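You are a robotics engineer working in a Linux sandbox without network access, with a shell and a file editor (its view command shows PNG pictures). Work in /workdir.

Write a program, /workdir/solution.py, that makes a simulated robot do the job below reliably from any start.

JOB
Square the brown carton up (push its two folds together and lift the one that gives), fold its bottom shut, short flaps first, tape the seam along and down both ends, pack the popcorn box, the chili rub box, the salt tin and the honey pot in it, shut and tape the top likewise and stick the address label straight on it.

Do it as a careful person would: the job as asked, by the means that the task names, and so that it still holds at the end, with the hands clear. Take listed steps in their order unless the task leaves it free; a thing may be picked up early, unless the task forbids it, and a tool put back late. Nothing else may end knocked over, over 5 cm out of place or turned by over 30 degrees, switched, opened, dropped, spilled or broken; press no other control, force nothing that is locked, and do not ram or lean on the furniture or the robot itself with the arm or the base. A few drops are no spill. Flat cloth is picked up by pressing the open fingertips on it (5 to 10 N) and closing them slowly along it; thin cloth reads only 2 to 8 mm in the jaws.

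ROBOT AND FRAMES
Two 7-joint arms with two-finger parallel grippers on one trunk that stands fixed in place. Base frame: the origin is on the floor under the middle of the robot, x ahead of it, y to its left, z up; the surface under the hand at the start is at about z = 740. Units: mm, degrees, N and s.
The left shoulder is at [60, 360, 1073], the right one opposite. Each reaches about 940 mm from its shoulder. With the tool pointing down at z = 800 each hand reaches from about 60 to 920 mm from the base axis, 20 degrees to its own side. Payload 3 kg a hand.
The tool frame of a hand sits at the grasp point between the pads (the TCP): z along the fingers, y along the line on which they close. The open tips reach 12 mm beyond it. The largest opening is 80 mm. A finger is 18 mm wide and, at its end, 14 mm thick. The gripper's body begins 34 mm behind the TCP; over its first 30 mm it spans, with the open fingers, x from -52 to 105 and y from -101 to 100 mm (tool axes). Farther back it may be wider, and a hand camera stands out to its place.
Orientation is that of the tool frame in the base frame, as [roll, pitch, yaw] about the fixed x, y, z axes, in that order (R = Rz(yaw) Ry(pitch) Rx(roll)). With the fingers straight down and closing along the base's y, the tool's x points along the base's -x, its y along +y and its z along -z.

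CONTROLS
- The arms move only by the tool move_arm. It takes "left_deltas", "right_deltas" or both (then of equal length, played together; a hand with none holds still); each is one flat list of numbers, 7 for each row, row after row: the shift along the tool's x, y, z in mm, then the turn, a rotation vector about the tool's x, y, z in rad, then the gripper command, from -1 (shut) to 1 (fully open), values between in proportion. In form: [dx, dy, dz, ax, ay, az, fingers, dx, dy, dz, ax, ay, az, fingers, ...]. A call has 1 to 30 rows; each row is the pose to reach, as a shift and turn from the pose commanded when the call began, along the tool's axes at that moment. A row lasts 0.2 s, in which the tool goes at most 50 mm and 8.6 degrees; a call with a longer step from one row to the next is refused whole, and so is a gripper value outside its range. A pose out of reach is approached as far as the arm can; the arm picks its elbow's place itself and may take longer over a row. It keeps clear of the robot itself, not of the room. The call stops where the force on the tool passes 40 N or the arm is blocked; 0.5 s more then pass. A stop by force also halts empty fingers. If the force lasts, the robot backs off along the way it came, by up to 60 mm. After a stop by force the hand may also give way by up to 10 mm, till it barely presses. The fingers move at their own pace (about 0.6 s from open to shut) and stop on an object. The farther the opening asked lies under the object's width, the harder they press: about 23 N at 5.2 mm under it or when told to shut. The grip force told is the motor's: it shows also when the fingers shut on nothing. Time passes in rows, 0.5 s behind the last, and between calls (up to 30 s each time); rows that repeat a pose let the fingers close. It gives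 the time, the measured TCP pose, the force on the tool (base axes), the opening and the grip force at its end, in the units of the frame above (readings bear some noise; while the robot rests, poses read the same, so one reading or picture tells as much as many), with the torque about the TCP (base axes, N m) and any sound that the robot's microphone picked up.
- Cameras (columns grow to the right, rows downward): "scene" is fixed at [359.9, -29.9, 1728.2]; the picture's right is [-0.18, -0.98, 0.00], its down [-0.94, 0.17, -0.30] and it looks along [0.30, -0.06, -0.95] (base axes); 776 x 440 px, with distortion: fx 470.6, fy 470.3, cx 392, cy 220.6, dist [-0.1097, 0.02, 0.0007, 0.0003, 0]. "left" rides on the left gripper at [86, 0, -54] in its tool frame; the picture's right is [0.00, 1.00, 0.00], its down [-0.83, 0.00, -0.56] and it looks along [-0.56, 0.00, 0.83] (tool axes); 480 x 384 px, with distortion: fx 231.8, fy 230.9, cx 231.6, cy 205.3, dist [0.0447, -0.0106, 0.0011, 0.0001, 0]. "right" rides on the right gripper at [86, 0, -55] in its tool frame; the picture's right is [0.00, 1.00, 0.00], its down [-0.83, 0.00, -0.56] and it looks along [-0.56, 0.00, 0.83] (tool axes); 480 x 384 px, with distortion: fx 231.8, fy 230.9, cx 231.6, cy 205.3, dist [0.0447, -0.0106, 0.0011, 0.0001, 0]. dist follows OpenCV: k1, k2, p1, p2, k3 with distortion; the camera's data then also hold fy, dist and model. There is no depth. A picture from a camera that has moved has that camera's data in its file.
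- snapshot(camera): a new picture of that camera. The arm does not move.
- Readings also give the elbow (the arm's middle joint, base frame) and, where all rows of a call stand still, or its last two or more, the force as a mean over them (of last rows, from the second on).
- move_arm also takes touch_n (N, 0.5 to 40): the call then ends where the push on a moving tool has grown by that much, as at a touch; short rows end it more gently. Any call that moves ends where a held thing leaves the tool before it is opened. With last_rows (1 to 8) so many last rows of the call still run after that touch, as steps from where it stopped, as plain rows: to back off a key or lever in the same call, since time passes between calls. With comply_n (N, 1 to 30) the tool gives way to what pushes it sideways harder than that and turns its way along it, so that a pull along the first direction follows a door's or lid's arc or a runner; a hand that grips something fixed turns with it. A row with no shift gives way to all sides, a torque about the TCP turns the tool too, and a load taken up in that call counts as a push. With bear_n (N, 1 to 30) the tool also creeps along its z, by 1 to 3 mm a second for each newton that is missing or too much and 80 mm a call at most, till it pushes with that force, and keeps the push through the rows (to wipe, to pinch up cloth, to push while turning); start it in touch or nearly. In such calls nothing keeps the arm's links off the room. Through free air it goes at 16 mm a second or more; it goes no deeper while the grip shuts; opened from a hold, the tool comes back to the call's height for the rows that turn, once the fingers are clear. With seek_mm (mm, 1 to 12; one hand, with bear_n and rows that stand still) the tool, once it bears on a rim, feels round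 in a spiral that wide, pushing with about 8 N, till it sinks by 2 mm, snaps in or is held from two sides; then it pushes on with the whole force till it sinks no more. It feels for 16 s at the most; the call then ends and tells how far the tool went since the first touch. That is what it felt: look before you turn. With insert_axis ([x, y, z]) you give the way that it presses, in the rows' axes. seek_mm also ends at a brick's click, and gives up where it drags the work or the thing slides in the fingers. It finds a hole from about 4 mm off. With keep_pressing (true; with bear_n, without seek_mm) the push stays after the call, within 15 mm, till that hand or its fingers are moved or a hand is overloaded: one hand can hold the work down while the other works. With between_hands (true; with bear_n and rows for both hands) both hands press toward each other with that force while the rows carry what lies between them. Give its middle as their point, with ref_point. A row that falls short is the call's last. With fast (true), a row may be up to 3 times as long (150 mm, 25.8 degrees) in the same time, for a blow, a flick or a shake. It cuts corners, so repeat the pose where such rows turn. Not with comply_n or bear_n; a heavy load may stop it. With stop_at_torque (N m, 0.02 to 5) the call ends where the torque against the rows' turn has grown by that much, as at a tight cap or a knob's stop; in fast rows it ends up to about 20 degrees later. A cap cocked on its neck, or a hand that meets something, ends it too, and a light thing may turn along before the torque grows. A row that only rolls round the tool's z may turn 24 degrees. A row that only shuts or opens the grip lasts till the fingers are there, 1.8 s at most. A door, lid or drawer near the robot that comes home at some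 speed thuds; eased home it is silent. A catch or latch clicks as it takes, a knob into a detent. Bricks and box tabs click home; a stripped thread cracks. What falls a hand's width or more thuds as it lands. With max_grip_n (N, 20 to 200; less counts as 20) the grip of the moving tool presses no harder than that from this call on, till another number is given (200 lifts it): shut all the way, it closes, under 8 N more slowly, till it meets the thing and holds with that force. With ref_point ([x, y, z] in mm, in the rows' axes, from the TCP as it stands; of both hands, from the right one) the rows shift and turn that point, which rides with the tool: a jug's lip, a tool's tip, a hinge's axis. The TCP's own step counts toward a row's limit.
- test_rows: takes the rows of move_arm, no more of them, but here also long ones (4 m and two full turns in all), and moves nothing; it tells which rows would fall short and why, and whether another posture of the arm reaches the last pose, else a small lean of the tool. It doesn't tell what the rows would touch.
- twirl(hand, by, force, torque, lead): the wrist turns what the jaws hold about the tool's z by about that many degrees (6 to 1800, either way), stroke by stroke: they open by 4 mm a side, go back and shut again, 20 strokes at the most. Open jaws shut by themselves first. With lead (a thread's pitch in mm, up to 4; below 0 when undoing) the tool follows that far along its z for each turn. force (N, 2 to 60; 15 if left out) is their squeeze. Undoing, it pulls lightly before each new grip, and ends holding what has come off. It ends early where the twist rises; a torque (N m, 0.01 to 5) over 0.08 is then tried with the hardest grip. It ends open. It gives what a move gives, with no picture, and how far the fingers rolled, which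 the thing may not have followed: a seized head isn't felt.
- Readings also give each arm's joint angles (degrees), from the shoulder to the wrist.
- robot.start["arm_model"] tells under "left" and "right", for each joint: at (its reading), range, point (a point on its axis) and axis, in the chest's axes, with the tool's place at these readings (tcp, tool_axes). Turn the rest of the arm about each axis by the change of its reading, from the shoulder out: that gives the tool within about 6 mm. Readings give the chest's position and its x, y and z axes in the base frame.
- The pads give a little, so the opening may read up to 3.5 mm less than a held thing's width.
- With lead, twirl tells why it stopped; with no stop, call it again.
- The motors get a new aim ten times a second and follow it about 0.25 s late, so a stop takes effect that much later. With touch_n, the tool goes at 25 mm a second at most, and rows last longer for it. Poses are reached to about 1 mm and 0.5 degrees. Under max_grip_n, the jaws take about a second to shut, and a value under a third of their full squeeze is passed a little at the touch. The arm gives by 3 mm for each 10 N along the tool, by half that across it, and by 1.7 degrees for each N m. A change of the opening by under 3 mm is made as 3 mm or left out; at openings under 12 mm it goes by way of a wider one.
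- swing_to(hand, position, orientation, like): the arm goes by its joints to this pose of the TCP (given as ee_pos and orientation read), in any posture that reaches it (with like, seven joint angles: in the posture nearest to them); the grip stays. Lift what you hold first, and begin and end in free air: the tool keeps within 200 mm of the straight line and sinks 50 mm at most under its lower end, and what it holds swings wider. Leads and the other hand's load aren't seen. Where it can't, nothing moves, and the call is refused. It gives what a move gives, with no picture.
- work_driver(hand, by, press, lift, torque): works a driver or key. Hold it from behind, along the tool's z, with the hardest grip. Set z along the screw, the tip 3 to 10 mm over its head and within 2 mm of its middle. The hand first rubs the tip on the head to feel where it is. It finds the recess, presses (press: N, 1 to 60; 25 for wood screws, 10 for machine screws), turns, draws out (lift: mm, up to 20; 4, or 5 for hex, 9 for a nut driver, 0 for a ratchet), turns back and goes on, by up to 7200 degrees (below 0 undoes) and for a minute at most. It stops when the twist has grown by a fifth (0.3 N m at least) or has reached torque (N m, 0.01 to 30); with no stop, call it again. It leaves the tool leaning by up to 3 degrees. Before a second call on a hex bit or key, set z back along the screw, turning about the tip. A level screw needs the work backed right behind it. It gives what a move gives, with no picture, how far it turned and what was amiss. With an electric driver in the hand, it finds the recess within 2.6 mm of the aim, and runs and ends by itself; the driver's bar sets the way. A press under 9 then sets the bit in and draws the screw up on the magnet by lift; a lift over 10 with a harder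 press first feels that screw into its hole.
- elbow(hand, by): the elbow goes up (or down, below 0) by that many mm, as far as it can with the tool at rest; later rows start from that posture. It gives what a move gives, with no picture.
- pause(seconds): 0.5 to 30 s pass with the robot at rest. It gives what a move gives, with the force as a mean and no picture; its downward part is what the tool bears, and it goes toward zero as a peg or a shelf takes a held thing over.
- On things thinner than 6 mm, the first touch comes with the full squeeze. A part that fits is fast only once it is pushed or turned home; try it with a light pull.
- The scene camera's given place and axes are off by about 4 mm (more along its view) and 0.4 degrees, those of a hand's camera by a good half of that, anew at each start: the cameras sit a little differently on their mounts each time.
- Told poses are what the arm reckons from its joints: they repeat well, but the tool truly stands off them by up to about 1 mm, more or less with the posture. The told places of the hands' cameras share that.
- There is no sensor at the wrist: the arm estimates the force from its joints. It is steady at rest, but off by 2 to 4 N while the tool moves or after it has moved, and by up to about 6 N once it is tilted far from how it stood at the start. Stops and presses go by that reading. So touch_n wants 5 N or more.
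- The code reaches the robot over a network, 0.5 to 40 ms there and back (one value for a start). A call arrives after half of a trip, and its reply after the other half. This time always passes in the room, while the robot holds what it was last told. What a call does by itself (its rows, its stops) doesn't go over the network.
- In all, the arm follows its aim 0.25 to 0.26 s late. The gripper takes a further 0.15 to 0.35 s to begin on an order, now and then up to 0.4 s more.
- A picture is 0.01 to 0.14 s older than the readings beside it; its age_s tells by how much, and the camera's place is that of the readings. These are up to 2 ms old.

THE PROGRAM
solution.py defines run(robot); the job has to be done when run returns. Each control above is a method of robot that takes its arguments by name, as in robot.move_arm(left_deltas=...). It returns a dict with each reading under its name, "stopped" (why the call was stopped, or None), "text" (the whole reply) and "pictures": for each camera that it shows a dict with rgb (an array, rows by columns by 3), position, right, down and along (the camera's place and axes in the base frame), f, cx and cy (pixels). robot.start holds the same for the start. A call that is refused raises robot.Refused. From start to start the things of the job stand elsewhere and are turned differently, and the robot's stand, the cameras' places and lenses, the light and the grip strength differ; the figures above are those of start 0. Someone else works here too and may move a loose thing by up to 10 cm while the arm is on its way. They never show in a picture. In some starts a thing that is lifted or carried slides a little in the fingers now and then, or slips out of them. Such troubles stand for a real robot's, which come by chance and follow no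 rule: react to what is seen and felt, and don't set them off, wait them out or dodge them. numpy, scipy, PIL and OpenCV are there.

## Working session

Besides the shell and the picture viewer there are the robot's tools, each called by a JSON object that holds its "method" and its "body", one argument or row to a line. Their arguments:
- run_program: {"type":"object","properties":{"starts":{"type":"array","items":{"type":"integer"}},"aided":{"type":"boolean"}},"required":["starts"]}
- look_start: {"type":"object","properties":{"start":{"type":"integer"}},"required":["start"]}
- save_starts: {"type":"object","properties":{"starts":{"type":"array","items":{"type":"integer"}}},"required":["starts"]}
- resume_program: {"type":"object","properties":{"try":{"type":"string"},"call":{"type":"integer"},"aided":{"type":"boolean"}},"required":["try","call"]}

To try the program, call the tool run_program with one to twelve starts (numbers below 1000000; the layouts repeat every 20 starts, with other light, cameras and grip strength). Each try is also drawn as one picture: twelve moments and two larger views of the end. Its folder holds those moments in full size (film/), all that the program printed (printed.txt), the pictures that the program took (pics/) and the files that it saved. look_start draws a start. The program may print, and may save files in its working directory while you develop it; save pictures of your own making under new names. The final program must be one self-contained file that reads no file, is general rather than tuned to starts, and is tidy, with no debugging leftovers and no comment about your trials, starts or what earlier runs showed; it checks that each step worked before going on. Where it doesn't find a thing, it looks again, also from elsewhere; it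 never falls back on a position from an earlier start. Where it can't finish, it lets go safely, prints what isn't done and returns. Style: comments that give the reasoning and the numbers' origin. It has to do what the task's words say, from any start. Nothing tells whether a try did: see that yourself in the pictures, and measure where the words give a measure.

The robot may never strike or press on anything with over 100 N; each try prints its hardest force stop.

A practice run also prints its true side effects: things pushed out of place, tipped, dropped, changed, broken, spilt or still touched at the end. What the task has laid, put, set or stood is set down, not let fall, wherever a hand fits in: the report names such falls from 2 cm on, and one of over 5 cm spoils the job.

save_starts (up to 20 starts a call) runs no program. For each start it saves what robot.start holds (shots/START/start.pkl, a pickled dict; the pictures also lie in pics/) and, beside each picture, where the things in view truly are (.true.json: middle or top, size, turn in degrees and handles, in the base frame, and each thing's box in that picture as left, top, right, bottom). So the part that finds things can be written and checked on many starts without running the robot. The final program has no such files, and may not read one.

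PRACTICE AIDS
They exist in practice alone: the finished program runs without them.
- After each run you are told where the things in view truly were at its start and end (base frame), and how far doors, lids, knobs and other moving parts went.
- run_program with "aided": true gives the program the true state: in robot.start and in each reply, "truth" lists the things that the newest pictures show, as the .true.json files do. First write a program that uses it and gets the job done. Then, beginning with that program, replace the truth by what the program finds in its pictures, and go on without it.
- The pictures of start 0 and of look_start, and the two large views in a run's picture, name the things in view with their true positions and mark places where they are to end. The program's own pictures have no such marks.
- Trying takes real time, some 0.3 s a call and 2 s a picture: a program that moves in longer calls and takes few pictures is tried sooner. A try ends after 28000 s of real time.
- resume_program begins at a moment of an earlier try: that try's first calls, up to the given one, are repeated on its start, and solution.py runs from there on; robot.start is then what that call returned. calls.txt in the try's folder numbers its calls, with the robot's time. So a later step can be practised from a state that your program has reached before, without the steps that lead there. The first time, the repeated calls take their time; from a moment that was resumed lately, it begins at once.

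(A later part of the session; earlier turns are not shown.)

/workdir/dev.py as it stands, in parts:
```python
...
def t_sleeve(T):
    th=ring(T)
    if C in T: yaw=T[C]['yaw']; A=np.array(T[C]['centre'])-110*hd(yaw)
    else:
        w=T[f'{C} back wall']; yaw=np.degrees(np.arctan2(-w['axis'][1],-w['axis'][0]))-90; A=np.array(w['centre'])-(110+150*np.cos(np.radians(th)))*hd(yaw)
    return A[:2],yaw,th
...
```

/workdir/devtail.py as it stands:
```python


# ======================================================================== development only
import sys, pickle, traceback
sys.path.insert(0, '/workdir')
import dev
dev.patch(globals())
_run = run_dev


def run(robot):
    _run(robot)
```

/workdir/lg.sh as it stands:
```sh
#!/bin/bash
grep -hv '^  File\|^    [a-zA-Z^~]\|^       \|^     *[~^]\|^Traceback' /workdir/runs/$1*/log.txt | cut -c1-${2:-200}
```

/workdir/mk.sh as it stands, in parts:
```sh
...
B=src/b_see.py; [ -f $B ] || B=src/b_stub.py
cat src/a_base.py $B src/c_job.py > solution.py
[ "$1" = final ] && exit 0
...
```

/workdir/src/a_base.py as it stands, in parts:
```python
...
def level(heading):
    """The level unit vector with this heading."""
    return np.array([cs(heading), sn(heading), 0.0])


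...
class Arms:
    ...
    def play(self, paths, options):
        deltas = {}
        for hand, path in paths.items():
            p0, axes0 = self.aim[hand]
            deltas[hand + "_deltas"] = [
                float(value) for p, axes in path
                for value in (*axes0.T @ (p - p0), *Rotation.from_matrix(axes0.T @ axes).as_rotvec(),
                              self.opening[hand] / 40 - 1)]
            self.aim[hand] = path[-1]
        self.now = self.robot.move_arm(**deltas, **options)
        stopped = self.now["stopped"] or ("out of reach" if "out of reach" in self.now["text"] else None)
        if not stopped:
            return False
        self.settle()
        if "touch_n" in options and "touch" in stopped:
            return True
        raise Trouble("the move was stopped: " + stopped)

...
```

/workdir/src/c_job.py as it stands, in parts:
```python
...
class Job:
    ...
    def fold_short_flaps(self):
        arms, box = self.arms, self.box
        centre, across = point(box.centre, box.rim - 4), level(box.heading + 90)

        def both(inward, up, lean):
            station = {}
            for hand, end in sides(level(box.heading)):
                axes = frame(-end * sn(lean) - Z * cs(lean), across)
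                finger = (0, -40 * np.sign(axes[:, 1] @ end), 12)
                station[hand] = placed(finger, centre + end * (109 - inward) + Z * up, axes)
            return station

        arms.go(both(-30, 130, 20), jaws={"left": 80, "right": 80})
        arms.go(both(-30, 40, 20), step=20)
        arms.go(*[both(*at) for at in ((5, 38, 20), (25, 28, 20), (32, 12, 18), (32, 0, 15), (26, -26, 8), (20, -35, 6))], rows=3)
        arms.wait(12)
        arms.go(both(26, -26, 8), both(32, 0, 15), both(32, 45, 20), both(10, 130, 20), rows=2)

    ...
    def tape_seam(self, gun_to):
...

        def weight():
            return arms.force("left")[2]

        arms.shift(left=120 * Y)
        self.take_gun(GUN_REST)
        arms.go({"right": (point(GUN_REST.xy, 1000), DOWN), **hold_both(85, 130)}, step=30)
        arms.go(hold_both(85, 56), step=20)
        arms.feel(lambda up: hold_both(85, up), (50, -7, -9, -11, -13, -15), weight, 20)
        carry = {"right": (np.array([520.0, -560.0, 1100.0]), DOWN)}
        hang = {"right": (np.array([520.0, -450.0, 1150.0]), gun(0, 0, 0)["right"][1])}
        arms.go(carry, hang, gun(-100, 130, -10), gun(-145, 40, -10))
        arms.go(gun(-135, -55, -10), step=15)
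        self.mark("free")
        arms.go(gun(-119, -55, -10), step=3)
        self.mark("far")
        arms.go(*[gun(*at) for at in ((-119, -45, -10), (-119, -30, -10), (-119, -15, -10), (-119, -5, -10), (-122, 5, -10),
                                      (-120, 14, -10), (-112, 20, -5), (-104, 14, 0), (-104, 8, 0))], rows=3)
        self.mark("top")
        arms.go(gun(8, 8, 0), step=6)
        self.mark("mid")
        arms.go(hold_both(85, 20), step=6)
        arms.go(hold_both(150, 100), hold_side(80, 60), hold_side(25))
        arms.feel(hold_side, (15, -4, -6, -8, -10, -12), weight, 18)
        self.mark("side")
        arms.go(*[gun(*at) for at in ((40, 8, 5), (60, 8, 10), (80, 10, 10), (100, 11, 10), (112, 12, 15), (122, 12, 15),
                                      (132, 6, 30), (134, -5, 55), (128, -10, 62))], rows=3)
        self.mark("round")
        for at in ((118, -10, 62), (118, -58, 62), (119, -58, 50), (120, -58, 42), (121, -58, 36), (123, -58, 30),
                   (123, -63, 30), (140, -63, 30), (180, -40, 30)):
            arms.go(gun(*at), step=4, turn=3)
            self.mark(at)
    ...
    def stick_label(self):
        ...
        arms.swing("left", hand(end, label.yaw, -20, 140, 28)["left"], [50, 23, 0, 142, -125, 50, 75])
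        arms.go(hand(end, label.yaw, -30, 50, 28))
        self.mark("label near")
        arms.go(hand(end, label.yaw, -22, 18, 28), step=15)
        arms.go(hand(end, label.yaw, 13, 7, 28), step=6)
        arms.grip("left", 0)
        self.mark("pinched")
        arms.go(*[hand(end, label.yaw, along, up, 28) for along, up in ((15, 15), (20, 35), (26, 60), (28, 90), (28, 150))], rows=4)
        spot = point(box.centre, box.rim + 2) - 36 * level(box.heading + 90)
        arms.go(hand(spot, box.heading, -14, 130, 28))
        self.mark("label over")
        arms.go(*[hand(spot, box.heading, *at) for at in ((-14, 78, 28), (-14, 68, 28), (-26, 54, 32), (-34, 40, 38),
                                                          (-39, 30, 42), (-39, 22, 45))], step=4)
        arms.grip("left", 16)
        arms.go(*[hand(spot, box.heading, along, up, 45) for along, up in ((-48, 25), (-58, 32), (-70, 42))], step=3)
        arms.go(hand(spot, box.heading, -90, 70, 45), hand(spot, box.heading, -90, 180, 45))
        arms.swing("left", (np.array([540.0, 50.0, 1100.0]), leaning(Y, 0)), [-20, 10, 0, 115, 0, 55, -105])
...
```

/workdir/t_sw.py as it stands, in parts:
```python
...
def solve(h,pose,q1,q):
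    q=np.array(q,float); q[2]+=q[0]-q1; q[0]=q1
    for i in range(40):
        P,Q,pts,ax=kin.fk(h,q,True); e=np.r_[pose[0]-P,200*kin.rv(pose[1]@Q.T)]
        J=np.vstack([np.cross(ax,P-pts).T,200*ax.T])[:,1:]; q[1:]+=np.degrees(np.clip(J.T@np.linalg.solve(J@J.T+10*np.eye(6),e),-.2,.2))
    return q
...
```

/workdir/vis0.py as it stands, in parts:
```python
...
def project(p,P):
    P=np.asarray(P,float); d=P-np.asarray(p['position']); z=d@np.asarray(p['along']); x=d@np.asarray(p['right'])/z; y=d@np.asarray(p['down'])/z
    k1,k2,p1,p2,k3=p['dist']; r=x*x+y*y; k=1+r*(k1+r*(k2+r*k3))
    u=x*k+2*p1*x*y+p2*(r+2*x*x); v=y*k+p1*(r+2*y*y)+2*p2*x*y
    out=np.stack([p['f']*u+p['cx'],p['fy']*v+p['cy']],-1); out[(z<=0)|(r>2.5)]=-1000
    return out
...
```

```bash
cd /workdir; ./lg.sh 059 230 | grep -v '^      q'
```

```text
[6] d0 sleeve  ((745,-87.9),-126.1,2) 
[10] d1 sleeve  ((745,-87.9),-126.1,2) 
[12] d2 gun  ((616,-575),0) 
[14] d3 gun  ((616,-575),0) 
[24] d4 sleeve  ((744.7,-88),-126,2) 
   feel drag_sleeve -4 (3.5,6.2,8.6)
[34] d5 sleeve  ((554,-199.7),-60,2) 
   feel pop_sleeve 12 (6.5,12.8,18.5,22.3,27.4)
[47] d6 sleeve  ((553,-198.7),-60,14.7) 
[60] d7 sleeve  ((556,-202.7),-60,88.5) 
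[72] d8 box  ((580.9,-207.5),63,-19.8,(0,-0.3),(0.1,0),True) 
[80] d9 box  ((581,-206.6),62,0.4,(86.7,89.6),(0.1,0),True) 
[89] d10 box  ((606.3,-214.6),10,0,(86.6,89.5),(0.1,-0.1),True) 
[97] d11 box  ((605.8,-214.7),10,-0.4,(87.4,89.6),(52.7,52.7),True) 
[100] d12 gun  ((585,-713),0) 
[102] d13 gun  ((585,-713),0) 
   feel tape_seam -15 (12.7,14.6,16,19.1,22.4)
   [115] free L (0,0,21.8) R (-1.8,-0.4,-3.9) w 78.5 22.0
      in hand red tape gun (-39.8,17,-0.5) -172.0 90
   [118] far L (0,0,21.4) R (5,2.2,-4.2) w 78.5 22.0
   [119] tape_seam:501 STOP None ['heard: rip, rip, rip']
   [119] top L (0.3,-0.4,21.2) R (-1.1,0.1,4.7) w 78.5 22.0
   [120] tape_seam:504 STOP None ['heard: rip, rip, rip']
   [120] mid L (0.4,0.2,21.3) R (1.1,0.2,6.4) w 78.5 22.0
   feel tape_seam None (4.7,8.2,11.4,14.5,17.5)
   [128] side L (-2.7,-0.5,17.6) R (0.4,0.1,6.5) w 79.6 22.0
   [129] tape_seam:510 STOP None ['heard: rip, rip']
   [129] round L (-3.1,-0.7,17.9) R (-0.8,0.5,-3.9) w 79.6 22.0
   [130] tape_seam:515 STOP None ['heard: rip']
   [130] (118, -10, 62) L (-2.9,-0.6,17.9) R (-8.4,-1.5,-4.3) w 79.6 22.3
   [131] tape_seam:515 STOP None ['heard: rip']
   [131] (118, -58, 62) L (-2.5,-0.8,17.7) R (-5.3,-0.7,-1.9) w 79.6 22.7
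   [132] (119, -58, 50) L (-2.7,-0.7,17.6) R (-4.1,-0.7,-6.6) w 79.6 22.7
   [133] tape_seam:515 STOP None ['heard: snap']
   [133] (120, -58, 42) L (-2.7,-0.5,17.8) R (-3.7,-1.2,-5.1) w 79.6 22.7
   [134] (121, -58, 36) L (-1.5,-1,16.9) R (-13.3,-2,0.5) w 79.6 22.7
   [135] (123, -58, 30) L (0,-0.6,16.5) R (-14.1,-2.8,5.5) w 79.6 23.0
   [136] (123, -63, 30) L (-0.1,-0.5,16.6) R (-16.1,-2.2,10.2) w 79.6 23.8
   [137] (140, -63, 30) L (-1.2,-0.7,17.1) R (-0.2,-0.6,-5) w 79.6 23.8
   [138] (180, -40, 30) L (-1.2,-0.4,17.5) R (0,-0.4,-5.4) w 79.6 23.8
   [141] cut L (-1.6,0.1,-1.1) R (0.2,0.7,-4.2) w 79.9 22.0
      in hand red tape gun (-40.7,17.6,-1.1) 0.0 0
[151] d16 box  ((606.7,-213.7),10,-0.5,(90,90),(90.3,90.1),True) 
   feel flip_box 71 (3.7,6.9,10.7,15.2)
[171] d17 box  ((619.7,-339.7),0,0.5,(-0,0),(-0.2,0.9),False) 
[181] d18 box  ((600.2,-239.5),55,0.5,(-0,0),(-0.2,-0),False) 
[189] d19 box  ((599.2,-238.5),55,0.5,(-0,0),(-72.6,-72.1),False) 
[192] d20 good popcorn box ((701,49),-14) 
[194] d21 good popcorn box ((701,49),-14) 
   [198] popcorn box L (-0.5,-0.2,-2.8) R (-0.3,-1.1,0.1) w 71.6 79.9
      in hand popcorn box (4.8,0,16.6) -125.0 8
   [202] pack:552 STOP stopped in row 8 (left hand): the force on the tool changed by as much as was asked; the commanded pose now lies on the row's line, as far along as the tool got []
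EXC Trouble("the move was stopped: stopped in row 8 (left hand): the force on the tool changed by as much as was asked; the commanded pose now lies on the row's line, as far along as the tool got") ['run:657', 'pack_all:643', 'pac
real 925 cpu 3
```

```bash
cd /workdir; python - <<'E'
s=open('src/c_job.py').read()
def rep(a,b,n=1):
    global s
    assert s.count(a)>=1,a
    s=s.replace(a,b)
rep("(20, -35, 6))], rows=3)","(17, -36, 6))], rows=3)")
rep("(50, -7, -9, -11, -13, -15)","(50, -11, -13, -15, -17)"); rep("(15, -4, -6, -8, -10, -12), weight, 18","(15, -9, -11, -13, -15), weight, 16")
rep("- 36 * level(box.heading + 90)","+ 36 * level(box.heading + 90)")
open('src/c_job.py','w').write(s)
a=open('src/a_base.py').read()
a=a.replace('''if "touch_n" in options and "touch" in stopped:''','''if "as much as was asked" in stopped:''')
open('src/a_base.py','w').write(a)
E
cat > dd.py <<'E'
import pickle,glob,cv2,numpy as np
def load(f):
    d=pickle.load(open(f,'rb'))
    for p in d['pics']: p['rgb']=np.ascontiguousarray(cv2.imdecode(p['png'],1)[...,::-1])
    return d
def get(run,n): return load(glob.glob(f'/workdir/runs/{run}_*/d{n:03d}_*.pkl')[0])
def sheet(ims,cols,out='/workdir/v/m1.png',sc=1):
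    ims=[cv2.resize(i,None,fx=sc,fy=sc,interpolation=cv2.INTER_AREA if sc<1 else cv2.INTER_CUBIC) for i in ims]; h=max(i.shape[0] for i in ims); w=max(i.shape[1] for i in ims)
    W=np.zeros((h*((len(ims)+cols-1)//cols),w*cols,3),np.uint8)
    for k,i in enumerate(ims): W[k//cols*h:k//cols*h+i.shape[0],k%cols*w:k%cols*w+i.shape[1]]=i
    cv2.imwrite(out,W[...,::-1])
if __name__=='__main__':
    import sys
    sheet([p['rgb'] for n in sys.argv[3:] for p in get(sys.argv[1],int(n))['pics']],int(sys.argv[2]))
E
python dd.py 059 4 0 1 5 6 7 8
```

```text
(no output)
```

View /workdir/v/m1.png

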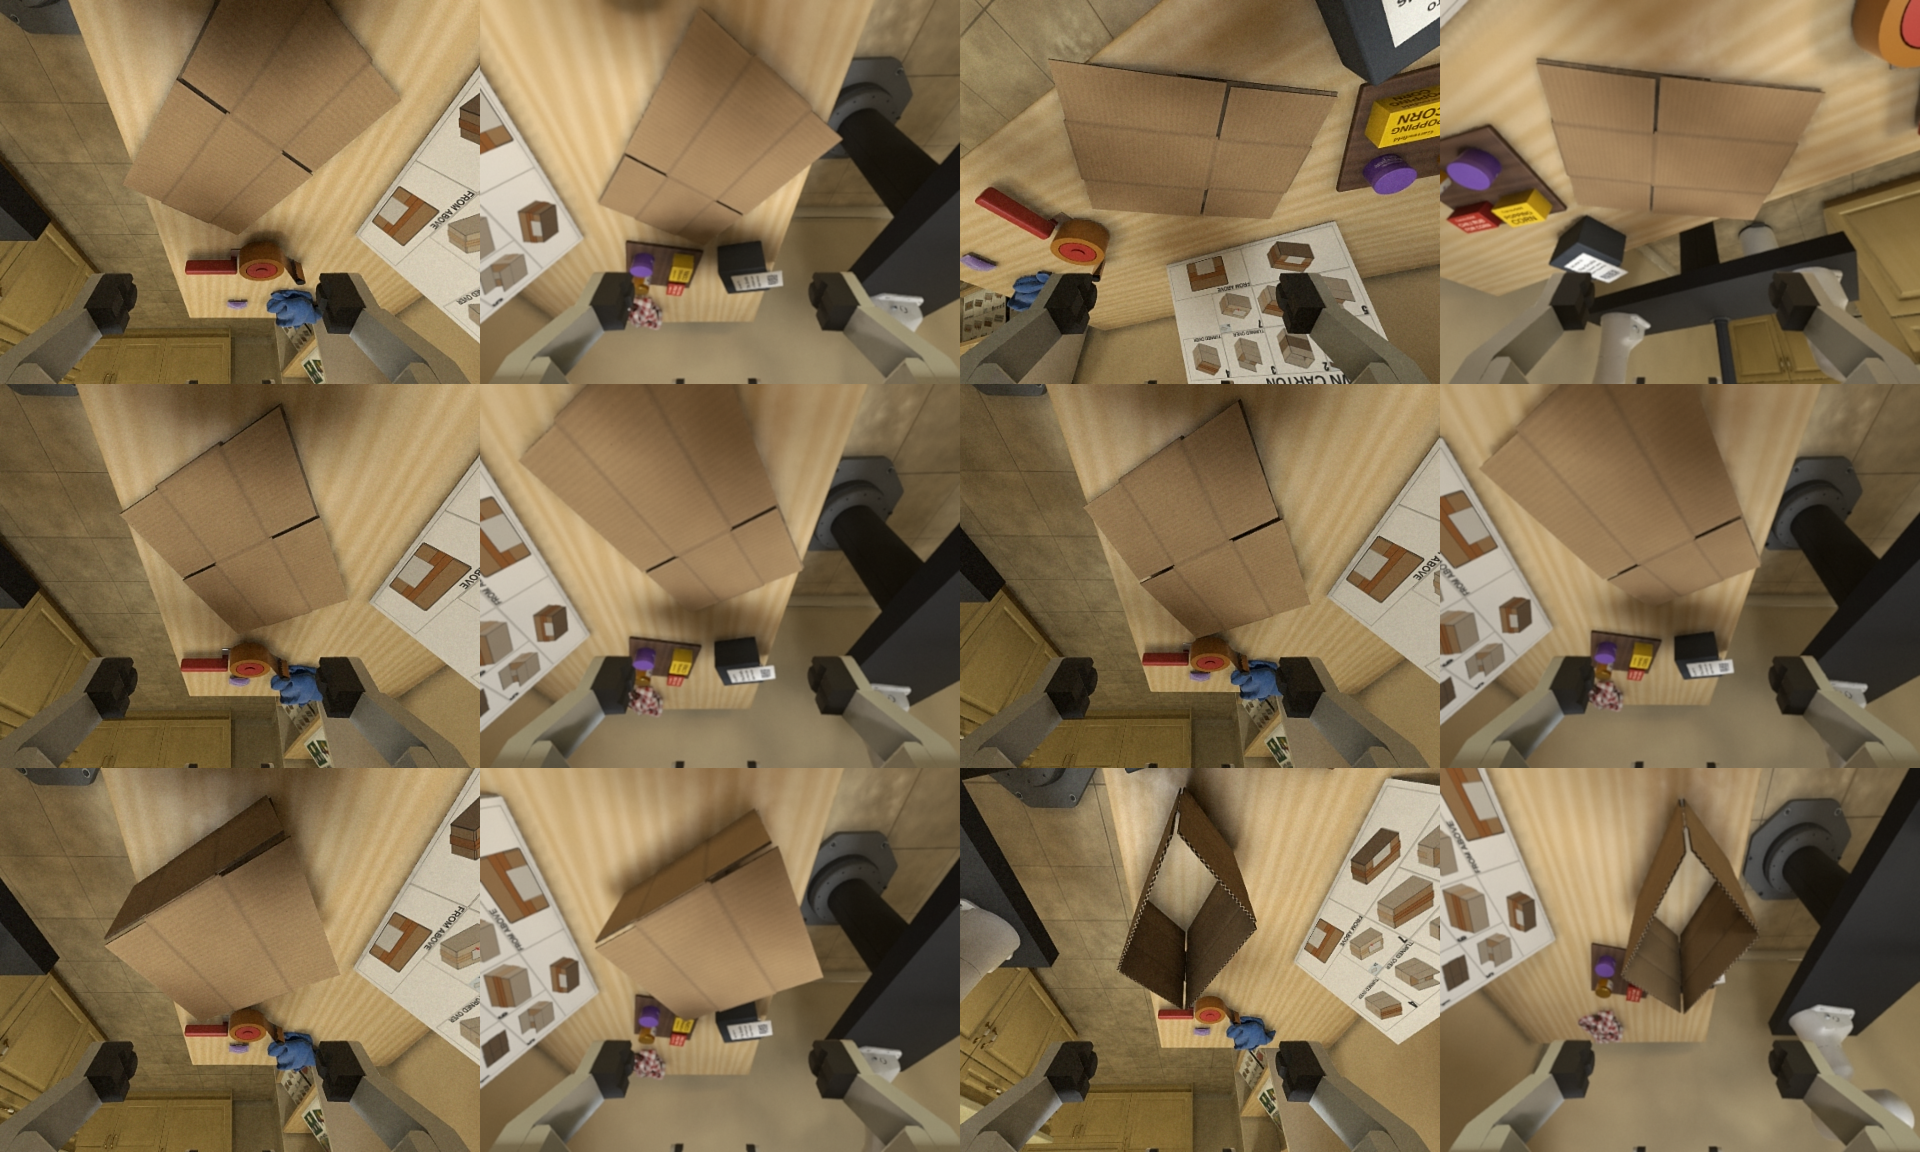

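```bash
cd /workdir; python dd.py 059 4 9 11 16 17 19 2 3 20 21 22 14
```

```text
(no output)
```

View /workdir/v/m1.png

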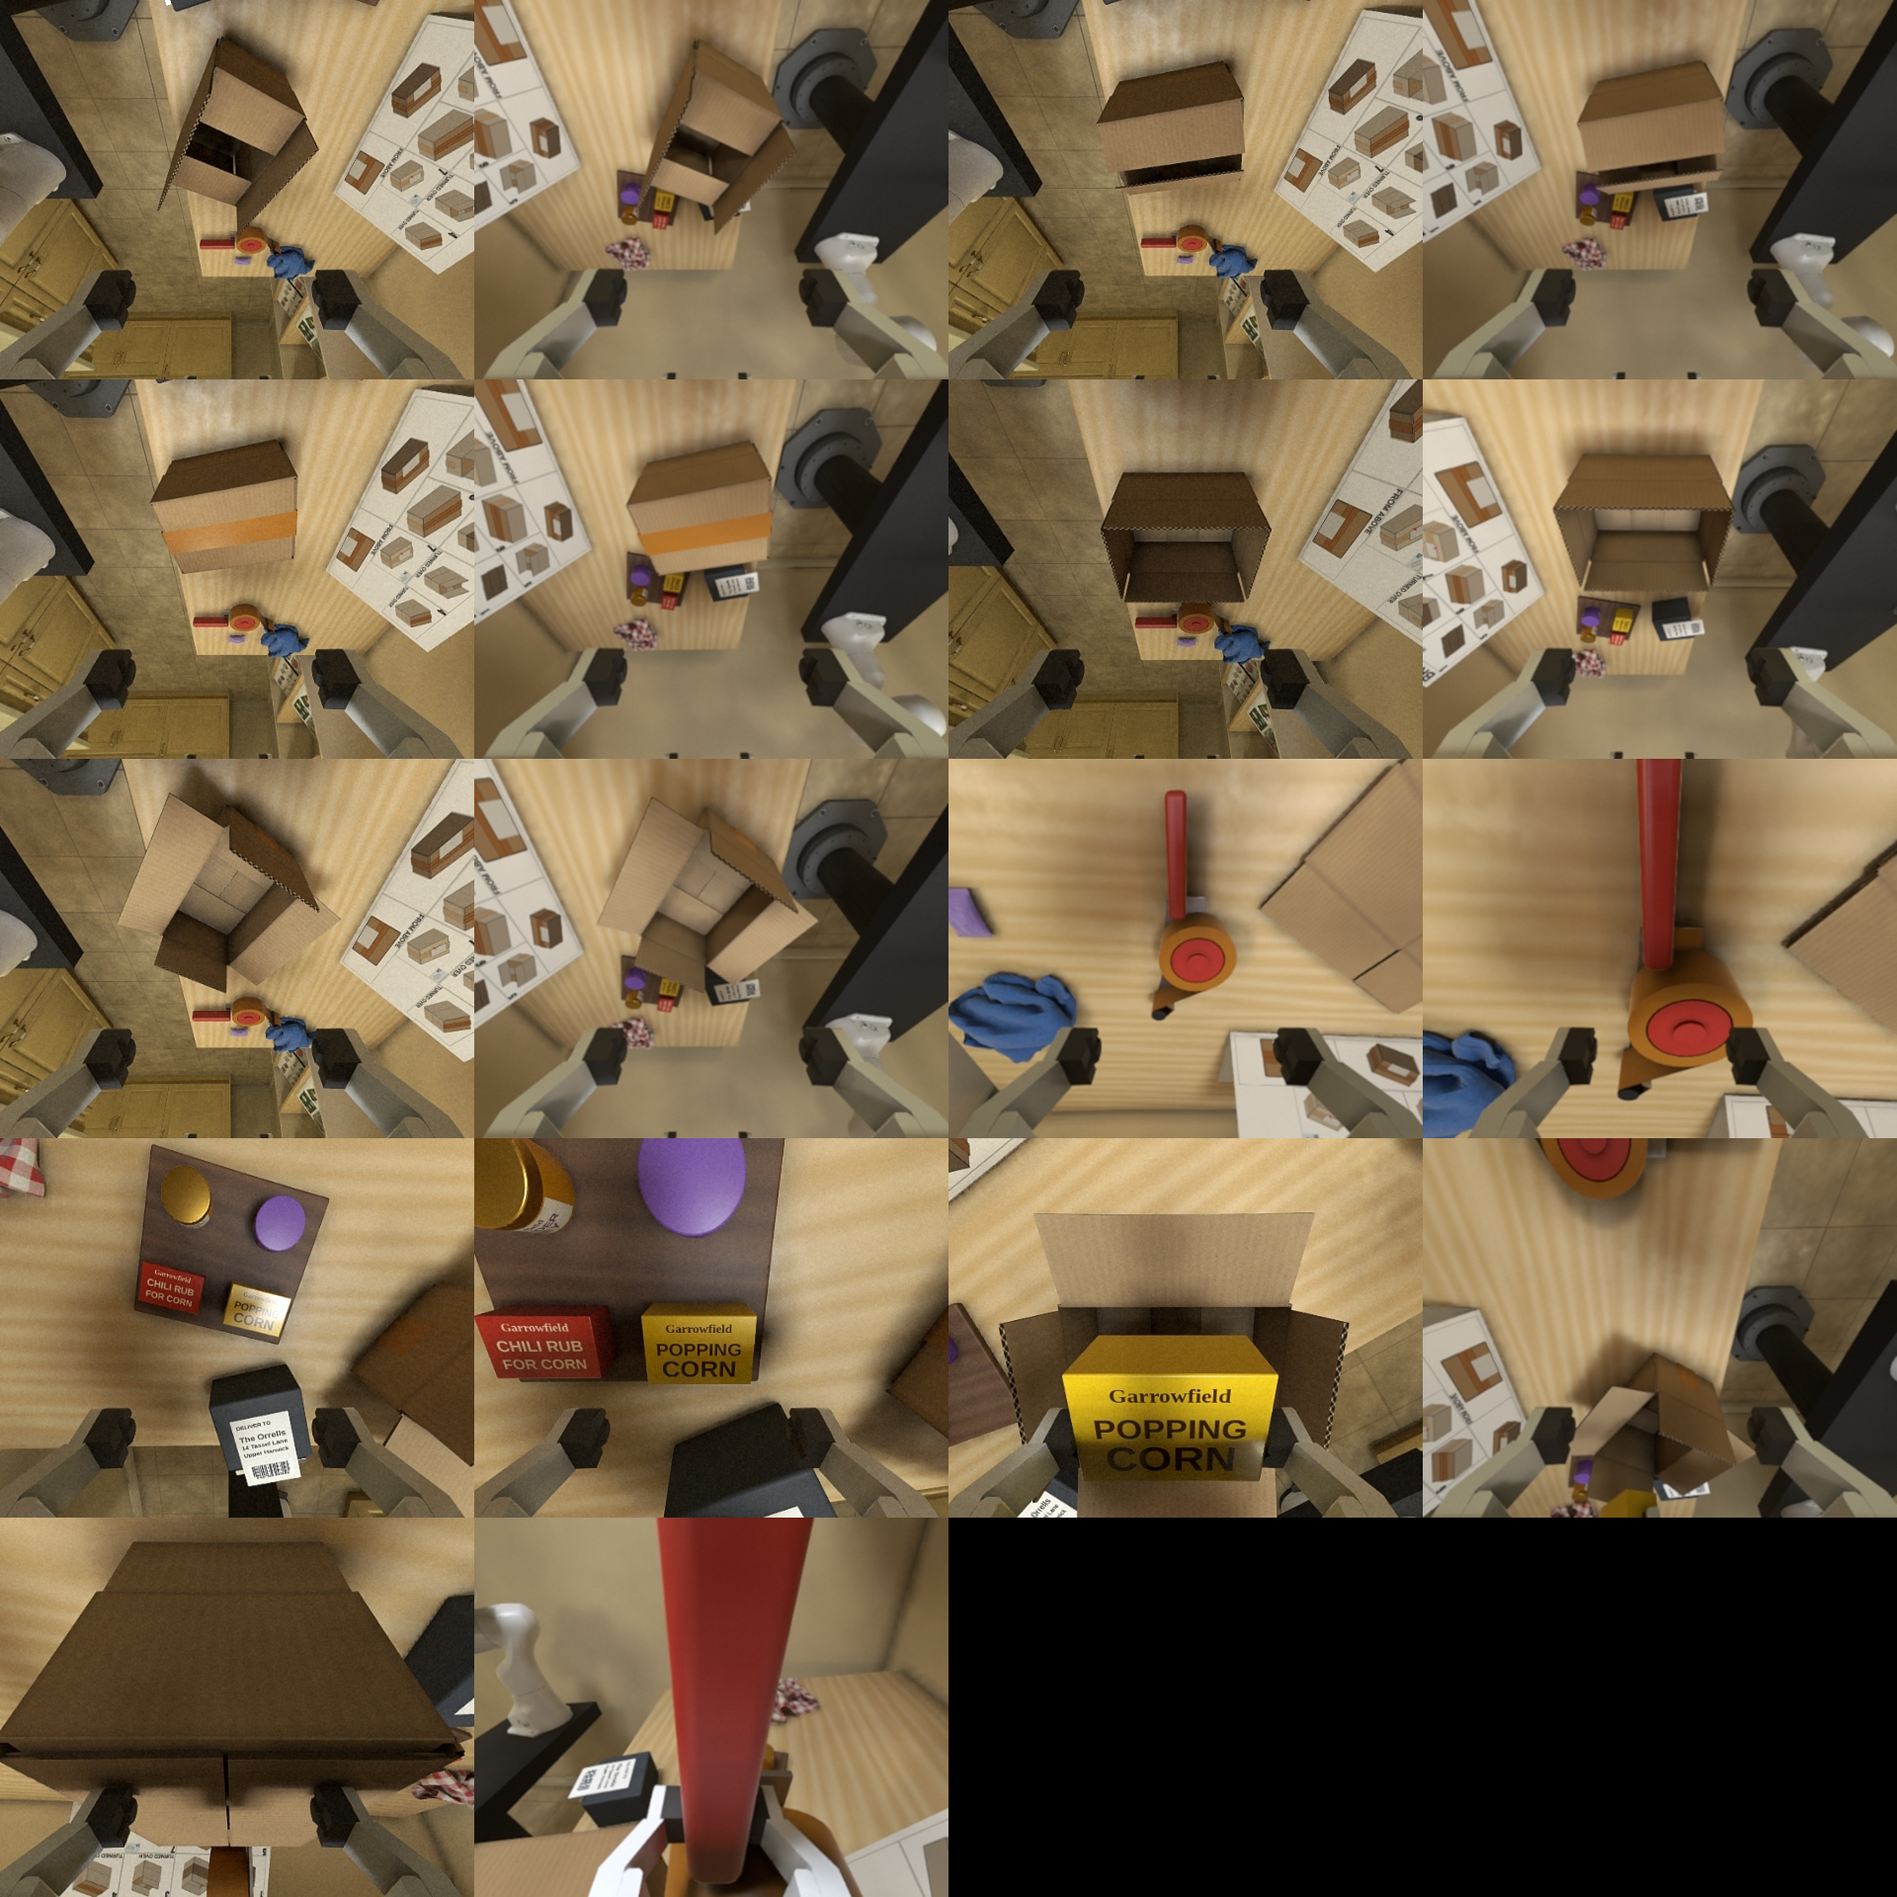

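```bash
cd /workdir; cat > t_col.py <<'E'
import pickle,json,glob,numpy as np,cv2,dev
from vis0 import project
from dd import sheet
D=[];SW=[];ims=[]
for i in range(20):
    s=pickle.load(open(f'shots/{i}/start.pkl','rb')); T={}
    for f in glob.glob(f'shots/{i}/pics/*.true.json'):
        for t in json.load(open(f))['things']: T[t['name']]=t
    A,y,_=dev.t_sleeve(T); u,t=dev.hd(y),dev.hd(y+90); p=s['pictures']['right']
    L=np.log(cv2.GaussianBlur(p['rgb'].astype(np.float32),(0,0),1)+4)
    def samp(a,b,z):
        P=np.r_[A,z]+np.outer(a,u)+np.outer(b,t); uv=project(p,P); k=(uv[:,0]>2)&(uv[:,0]<477)&(uv[:,1]>2)&(uv[:,1]<265)&(P[:,0]>500)&(P[:,0]<850); return L[uv[:,1].clip(0,383).astype(int),uv[:,0].clip(0,479).astype(int)],k
    b=np.linspace(-120,120,60); a=np.linspace(10,360,80); ds=[];ss=[]
    for f in(lambda o:samp(a,a*0+129+o,750),lambda o:samp(b*0+371+o,b,750),lambda o:samp(b*0-o,b,745)):
        (x,k),(y2,k2),(y3,k3)=f(-8),f(10),f(22); ds.append((x-y2)[k&k2]); ss.append((y2-y3)[k2&k3])
    D.append(np.vstack(ds)); SW.append(np.vstack(ss))
    if len(D[-1]): print(i,len(D[-1]),D[-1].mean(0).round(3),end=' | ')
    if i in(1,5,6,9,12,16): ims.append(L)
D=np.vstack(D);SW=np.vstack(SW); C=np.cov(SW.T); w=np.linalg.solve(C,D.mean(0)); w/=np.abs(w).max(); print('\nmean',D.mean(0),'sd',D.std(0),'w',w,'sig',(D@w).mean(),(D@w).std(),(SW@w).std())
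for w2 in([1,-1,0],[1,-1.5,.5],[.33,.33,.33],[.6,-1,.4]): print(w2,(D@w2).mean(),(D@w2).std(),(SW@w2).std())
sheet([np.dstack([np.clip(128+(x-np.median(x))*1500,0,255).astype(np.uint8)]*3) for x in[L@np.array([.6,-1,.4]) for L in ims]],3)
E
python t_col.py
```

```text
0 178 [-0.226 -0.295 -0.345] | 1 193 [-0.195 -0.252 -0.292] | 2 178 [-0.195 -0.257 -0.303] | 3 193 [-0.195 -0.254 -0.291] | 4 180 [-0.198 -0.253 -0.297] | 5 148 [-0.205 -0.252 -0.277] | 6 139 [-0.164 -0.202 -0.237] | 7 200 [-0.179 -0.23  -0.271] | 8 180 [-0.195 -0.25  -0.299] | 9 175 [-0.187 -0.243 -0.288] | 10 173 [-0.251 -0.32  -0.375] | 11 198 [-0.208 -0.274 -0.311] | 12 179 [-0.193 -0.247 -0.29 ] | 13 109 [-0.169 -0.231 -0.26 ] | 14 192 [-0.204 -0.268 -0.311] | 15 193 [-0.206 -0.268 -0.301] | 16 186 [-0.239 -0.309 -0.347] | 17 169 [-0.207 -0.256 -0.294] | 18 178 [-0.206 -0.269 -0.324] | 19 200 [-0.199 -0.251 -0.289] | 
mean [-0.20200081 -0.26017547 -0.301724  ] sd [0.06519077 0.076589   0.09734638] w [ 0.72691577 -1.          0.26112028] sig 0.03455091798688205 0.010743545678661861 0.005841852728344646
[1, -1, 0] 0.05817402570606524 0.019831354087612794 0.014584691701484511
[1, -1.5, 0.5] 0.03739927034531566 0.013931490312761577 0.00790716305921709
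[0.33, 0.33, 0.33] -0.25208716338989057 0.07744057422515473 0.07498535926868843
[0.6, -1, 0.4] 0.01828461113503948 0.009290710308795925 0.006658375250113379
```

View /workdir/v/m1.png

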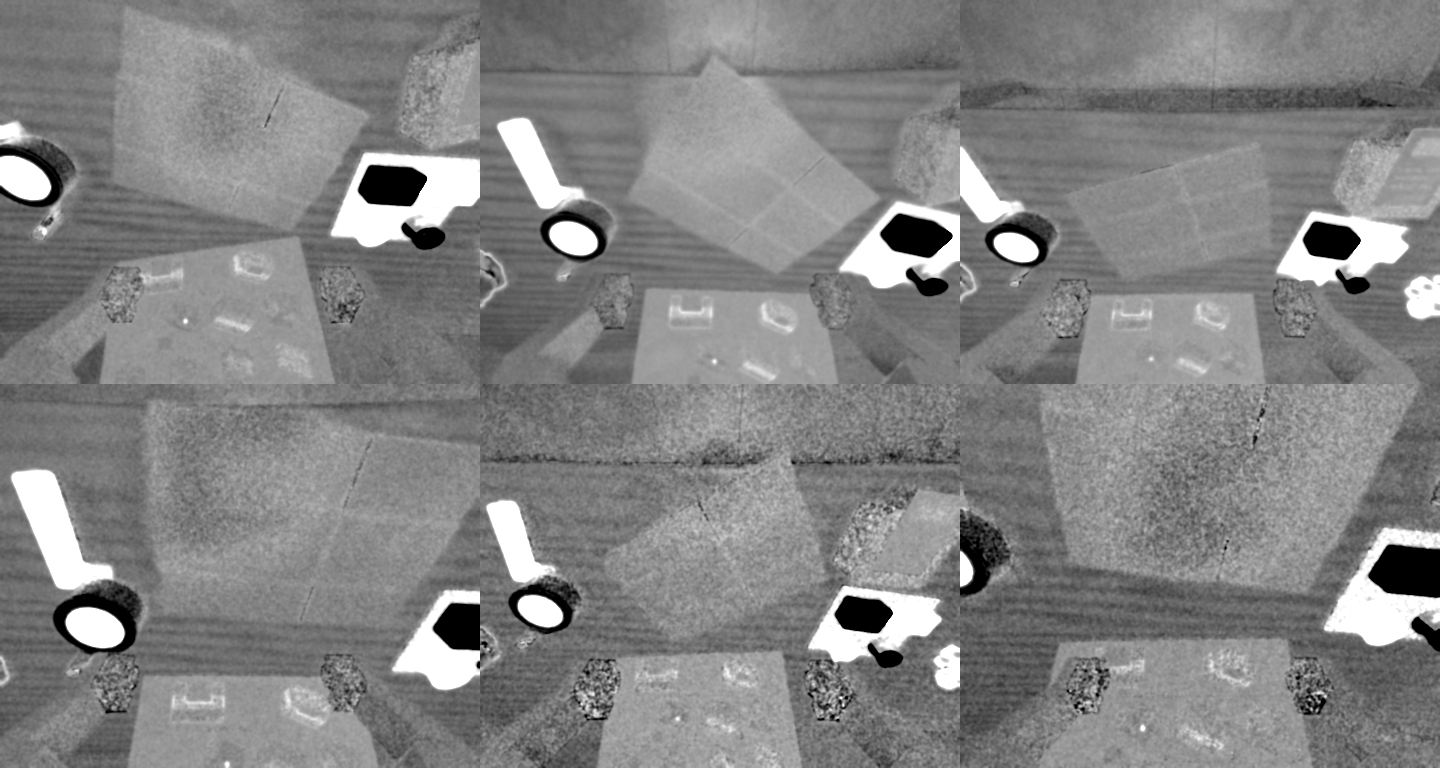

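```bash
cd /workdir && ls && cat mk.sh && cat src/a_base.py && cat src/b_stub.py
```

```text
__pycache__
dd.py
dev.py
devtail.py
fake.py
kin.py
lg.sh
lib0.py
mk.sh
mont.py
pics
runs
search.py
sheet.py
shots
solution.py
src
start0
steps.py
t1.py
t_all.py
t_col.py
t_ik.py
t_ik2.py
t_ik3.py
t_lab.py
t_sw.py
t_tape.py
t_tp.py
tab.py
v
vis0.py
x1.py
x_shoot.py
#!/bin/bash
# mk.sh truth|dev|final [extra.py]
cd /workdir
B=src/b_see.py; [ -f $B ] || B=src/b_stub.py
cat src/a_base.py $B src/c_job.py > solution.py
[ "$1" = final ] && exit 0
[ "$1" = truth ] && echo "USE_TRUTH = True" >> solution.py
[ -n "$2" ] && cat $2 >> solution.py
cat devtail.py >> solution.py
python -c "import ast;ast.parse(open('solution.py').read())"
from collections import namedtuple

import cv2
import numpy as np
from scipy.spatial.transform import Rotation, Slerp

# ---------------------------------------------------------------------------- geometry
HANDS = ("left", "right")
X, Y, Z = np.eye(3)
TABLE = 740.0


def cs(angle):
    return np.cos(np.radians(angle))


def sn(angle):
    return np.sin(np.radians(angle))


def level(heading):
    """The level unit vector with this heading."""
    return np.array([cs(heading), sn(heading), 0.0])


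def point(xy, z):
    return np.array([xy[0], xy[1], z], float)


def unit(v):
    return np.asarray(v, float) / np.linalg.norm(v)


def turned(axis, angle):
    return Rotation.from_rotvec(unit(axis) * np.radians(angle)).as_matrix()


def frame(z, x):
    """Tool axes with the fingers along z and the camera's side as near to x as can be."""
    z = unit(z)
    x = unit(x - z * (x @ z))
    return np.column_stack([x, np.cross(z, x), z])


def leaning(side, lean):
    """Fingers down, the wrist leaning by `lean` toward `side`, the camera on that side."""
    return frame(-side * sn(lean) - Z * cs(lean), side * cs(lean) - Z * sn(lean))


def placed(feature, where, axes):
    """The tool pose that brings `feature` (tool frame) to `where`."""
    return where - axes @ np.asarray(feature, float), axes


def sides(left):
    """Each hand with the side that it works from."""
    return (("left", left), ("right", -left))


# Places on the hand. The tips are 12 mm beyond the TCP and a finger is 18 mm wide.
TIP = (0, 0, 12)
INNER_EDGE = (-9, 0, 12)
OUTER_EDGE = (9, 0, 12)
DOWN = leaning(-X, 0)


class Trouble(Exception):
    """A step did not go as it should."""


# ---------------------------------------------------------------------------- moving
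class Arms:
    """Moves the hands through poses given in the base frame."""

    def __init__(self, robot):
        self.robot, self.now = robot, robot.start
        self.aim = {hand: self.pose(hand) for hand in HANDS}
        self.opening = {hand: 80.0 for hand in HANDS}

    def pose(self, hand):
        axes = Rotation.from_euler("xyz", self.now[hand + "_orientation"], degrees=True)
        return np.array(self.now[hand + "_ee_pos"], float), axes.as_matrix()

    def force(self, hand):
        return np.array(self.now[hand + "_force"], float)

    def width(self, hand):
        return self.now[hand + "_width"]

    def joints(self, hand):
        return np.array(self.now[hand + "_joint angles"], float)

    def go(self, *stations, step=45, turn=8, rows=1, jaws=None, **options):
        """Straight lines through stations ({hand: pose}), by at most `step` mm and `turn`
        degrees a row. Returns whether a touch that was asked for ended the move."""
        self.opening.update(jaws or {})
        paths = {hand: [] for station in stations for hand in station}
        at = {hand: self.aim[hand] for hand in paths}
        for station in stations:
            count = rows
            for hand, (p, axes) in station.items():
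                angle = np.degrees(Rotation.from_matrix(at[hand][1].T @ axes).magnitude())
                need = max(np.linalg.norm(p - at[hand][0]) / step, angle / turn)
                count = max(count, int(np.ceil(need)))
            for hand, (p0, axes0) in at.items():
                p1, axes1 = at[hand] = station.get(hand, at[hand])
                between = Slerp([0, 1], Rotation.from_matrix([axes0, axes1]))
                paths[hand] += [(p0 + (p1 - p0) * k, between(k).as_matrix())
                                for k in np.linspace(0, 1, count + 1)[1:]]
        total = len(next(iter(paths.values())))
        return any(self.play({hand: path[first:first + 30] for hand, path in paths.items()}, options)
                   for first in range(0, total, 30))

    def play(self, paths, options):
        deltas = {}
        for hand, path in paths.items():
            p0, axes0 = self.aim[hand]
            deltas[hand + "_deltas"] = [
                float(value) for p, axes in path
                for value in (*axes0.T @ (p - p0), *Rotation.from_matrix(axes0.T @ axes).as_rotvec(),
                              self.opening[hand] / 40 - 1)]
            self.aim[hand] = path[-1]
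        self.now = self.robot.move_arm(**deltas, **options)
        stopped = self.now["stopped"] or ("out of reach" if "out of reach" in self.now["text"] else None)
        if not stopped:
            return False
        self.settle()
        if "as much as was asked" in stopped:
            return True
        raise Trouble("the move was stopped: " + stopped)

    def settle(self):
        """After a stop the robot's aim is where it stands, no longer where it was sent."""
        self.aim = {hand: self.pose(hand) for hand in HANDS}

    def shift(self, **by):
        self.go({hand: (self.aim[hand][0] + d, self.aim[hand][1]) for hand, d in by.items()}, step=30)

    def grip(self, hand, opening):
        self.go({hand: self.aim[hand]}, rows=5, jaws={hand: opening})
        return self.width(hand)

    def wait(self, seconds):
        self.now = self.robot.pause(seconds=seconds)

    def swing(self, hand, pose, like):
        orientation = Rotation.from_matrix(pose[1]).as_euler("xyz", degrees=True)
        self.now = self.robot.swing_to(hand=hand, position=pose[0].tolist(),
                                       orientation=orientation.tolist(), like=[float(a) for a in like])
        self.aim[hand] = pose
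        if self.now["stopped"]:
            self.settle()
            raise Trouble("the swing was stopped: " + self.now["stopped"])

    def feel(self, station, depths, push, enough):
        """Goes on through station(depth) till push() has grown by `enough` since the first
        depth, which is to be in free air. Returns that depth, or None if nothing resisted."""
        self.go(station(depths[0]), step=6)
        free = push()
        for depth in depths[1:]:
            self.go(station(depth), step=3)
            if push() - free >= enough:
                return depth
        return None


# ---------------------------------------------------------------------------- seeing
BOARD, FEEDER = 752.0, 815.0
Thing = namedtuple("Thing", "xy yaw")
Sleeve = namedtuple("Sleeve", "fold yaw ring")
Good = namedtuple("Good", "width depth height")
GOODS = {"popcorn box": Good(72, 50, 38), "chili rub box": Good(72, 46, 32),
         "salt tin": Good(53, 53, 40), "honey pot": Good(49, 49, 46)}


class Box(namedtuple("Box", "centre heading skew short_flaps long_flaps bottom_up")):
    @property
    def rim(self):
        return 922.5 if self.bottom_up else 847.5


class Sight:
    def __init__(self, robot):
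        self.robot = robot

    def picture(self, camera):
        return self.robot.snapshot(camera=camera)["pictures"][camera]
```

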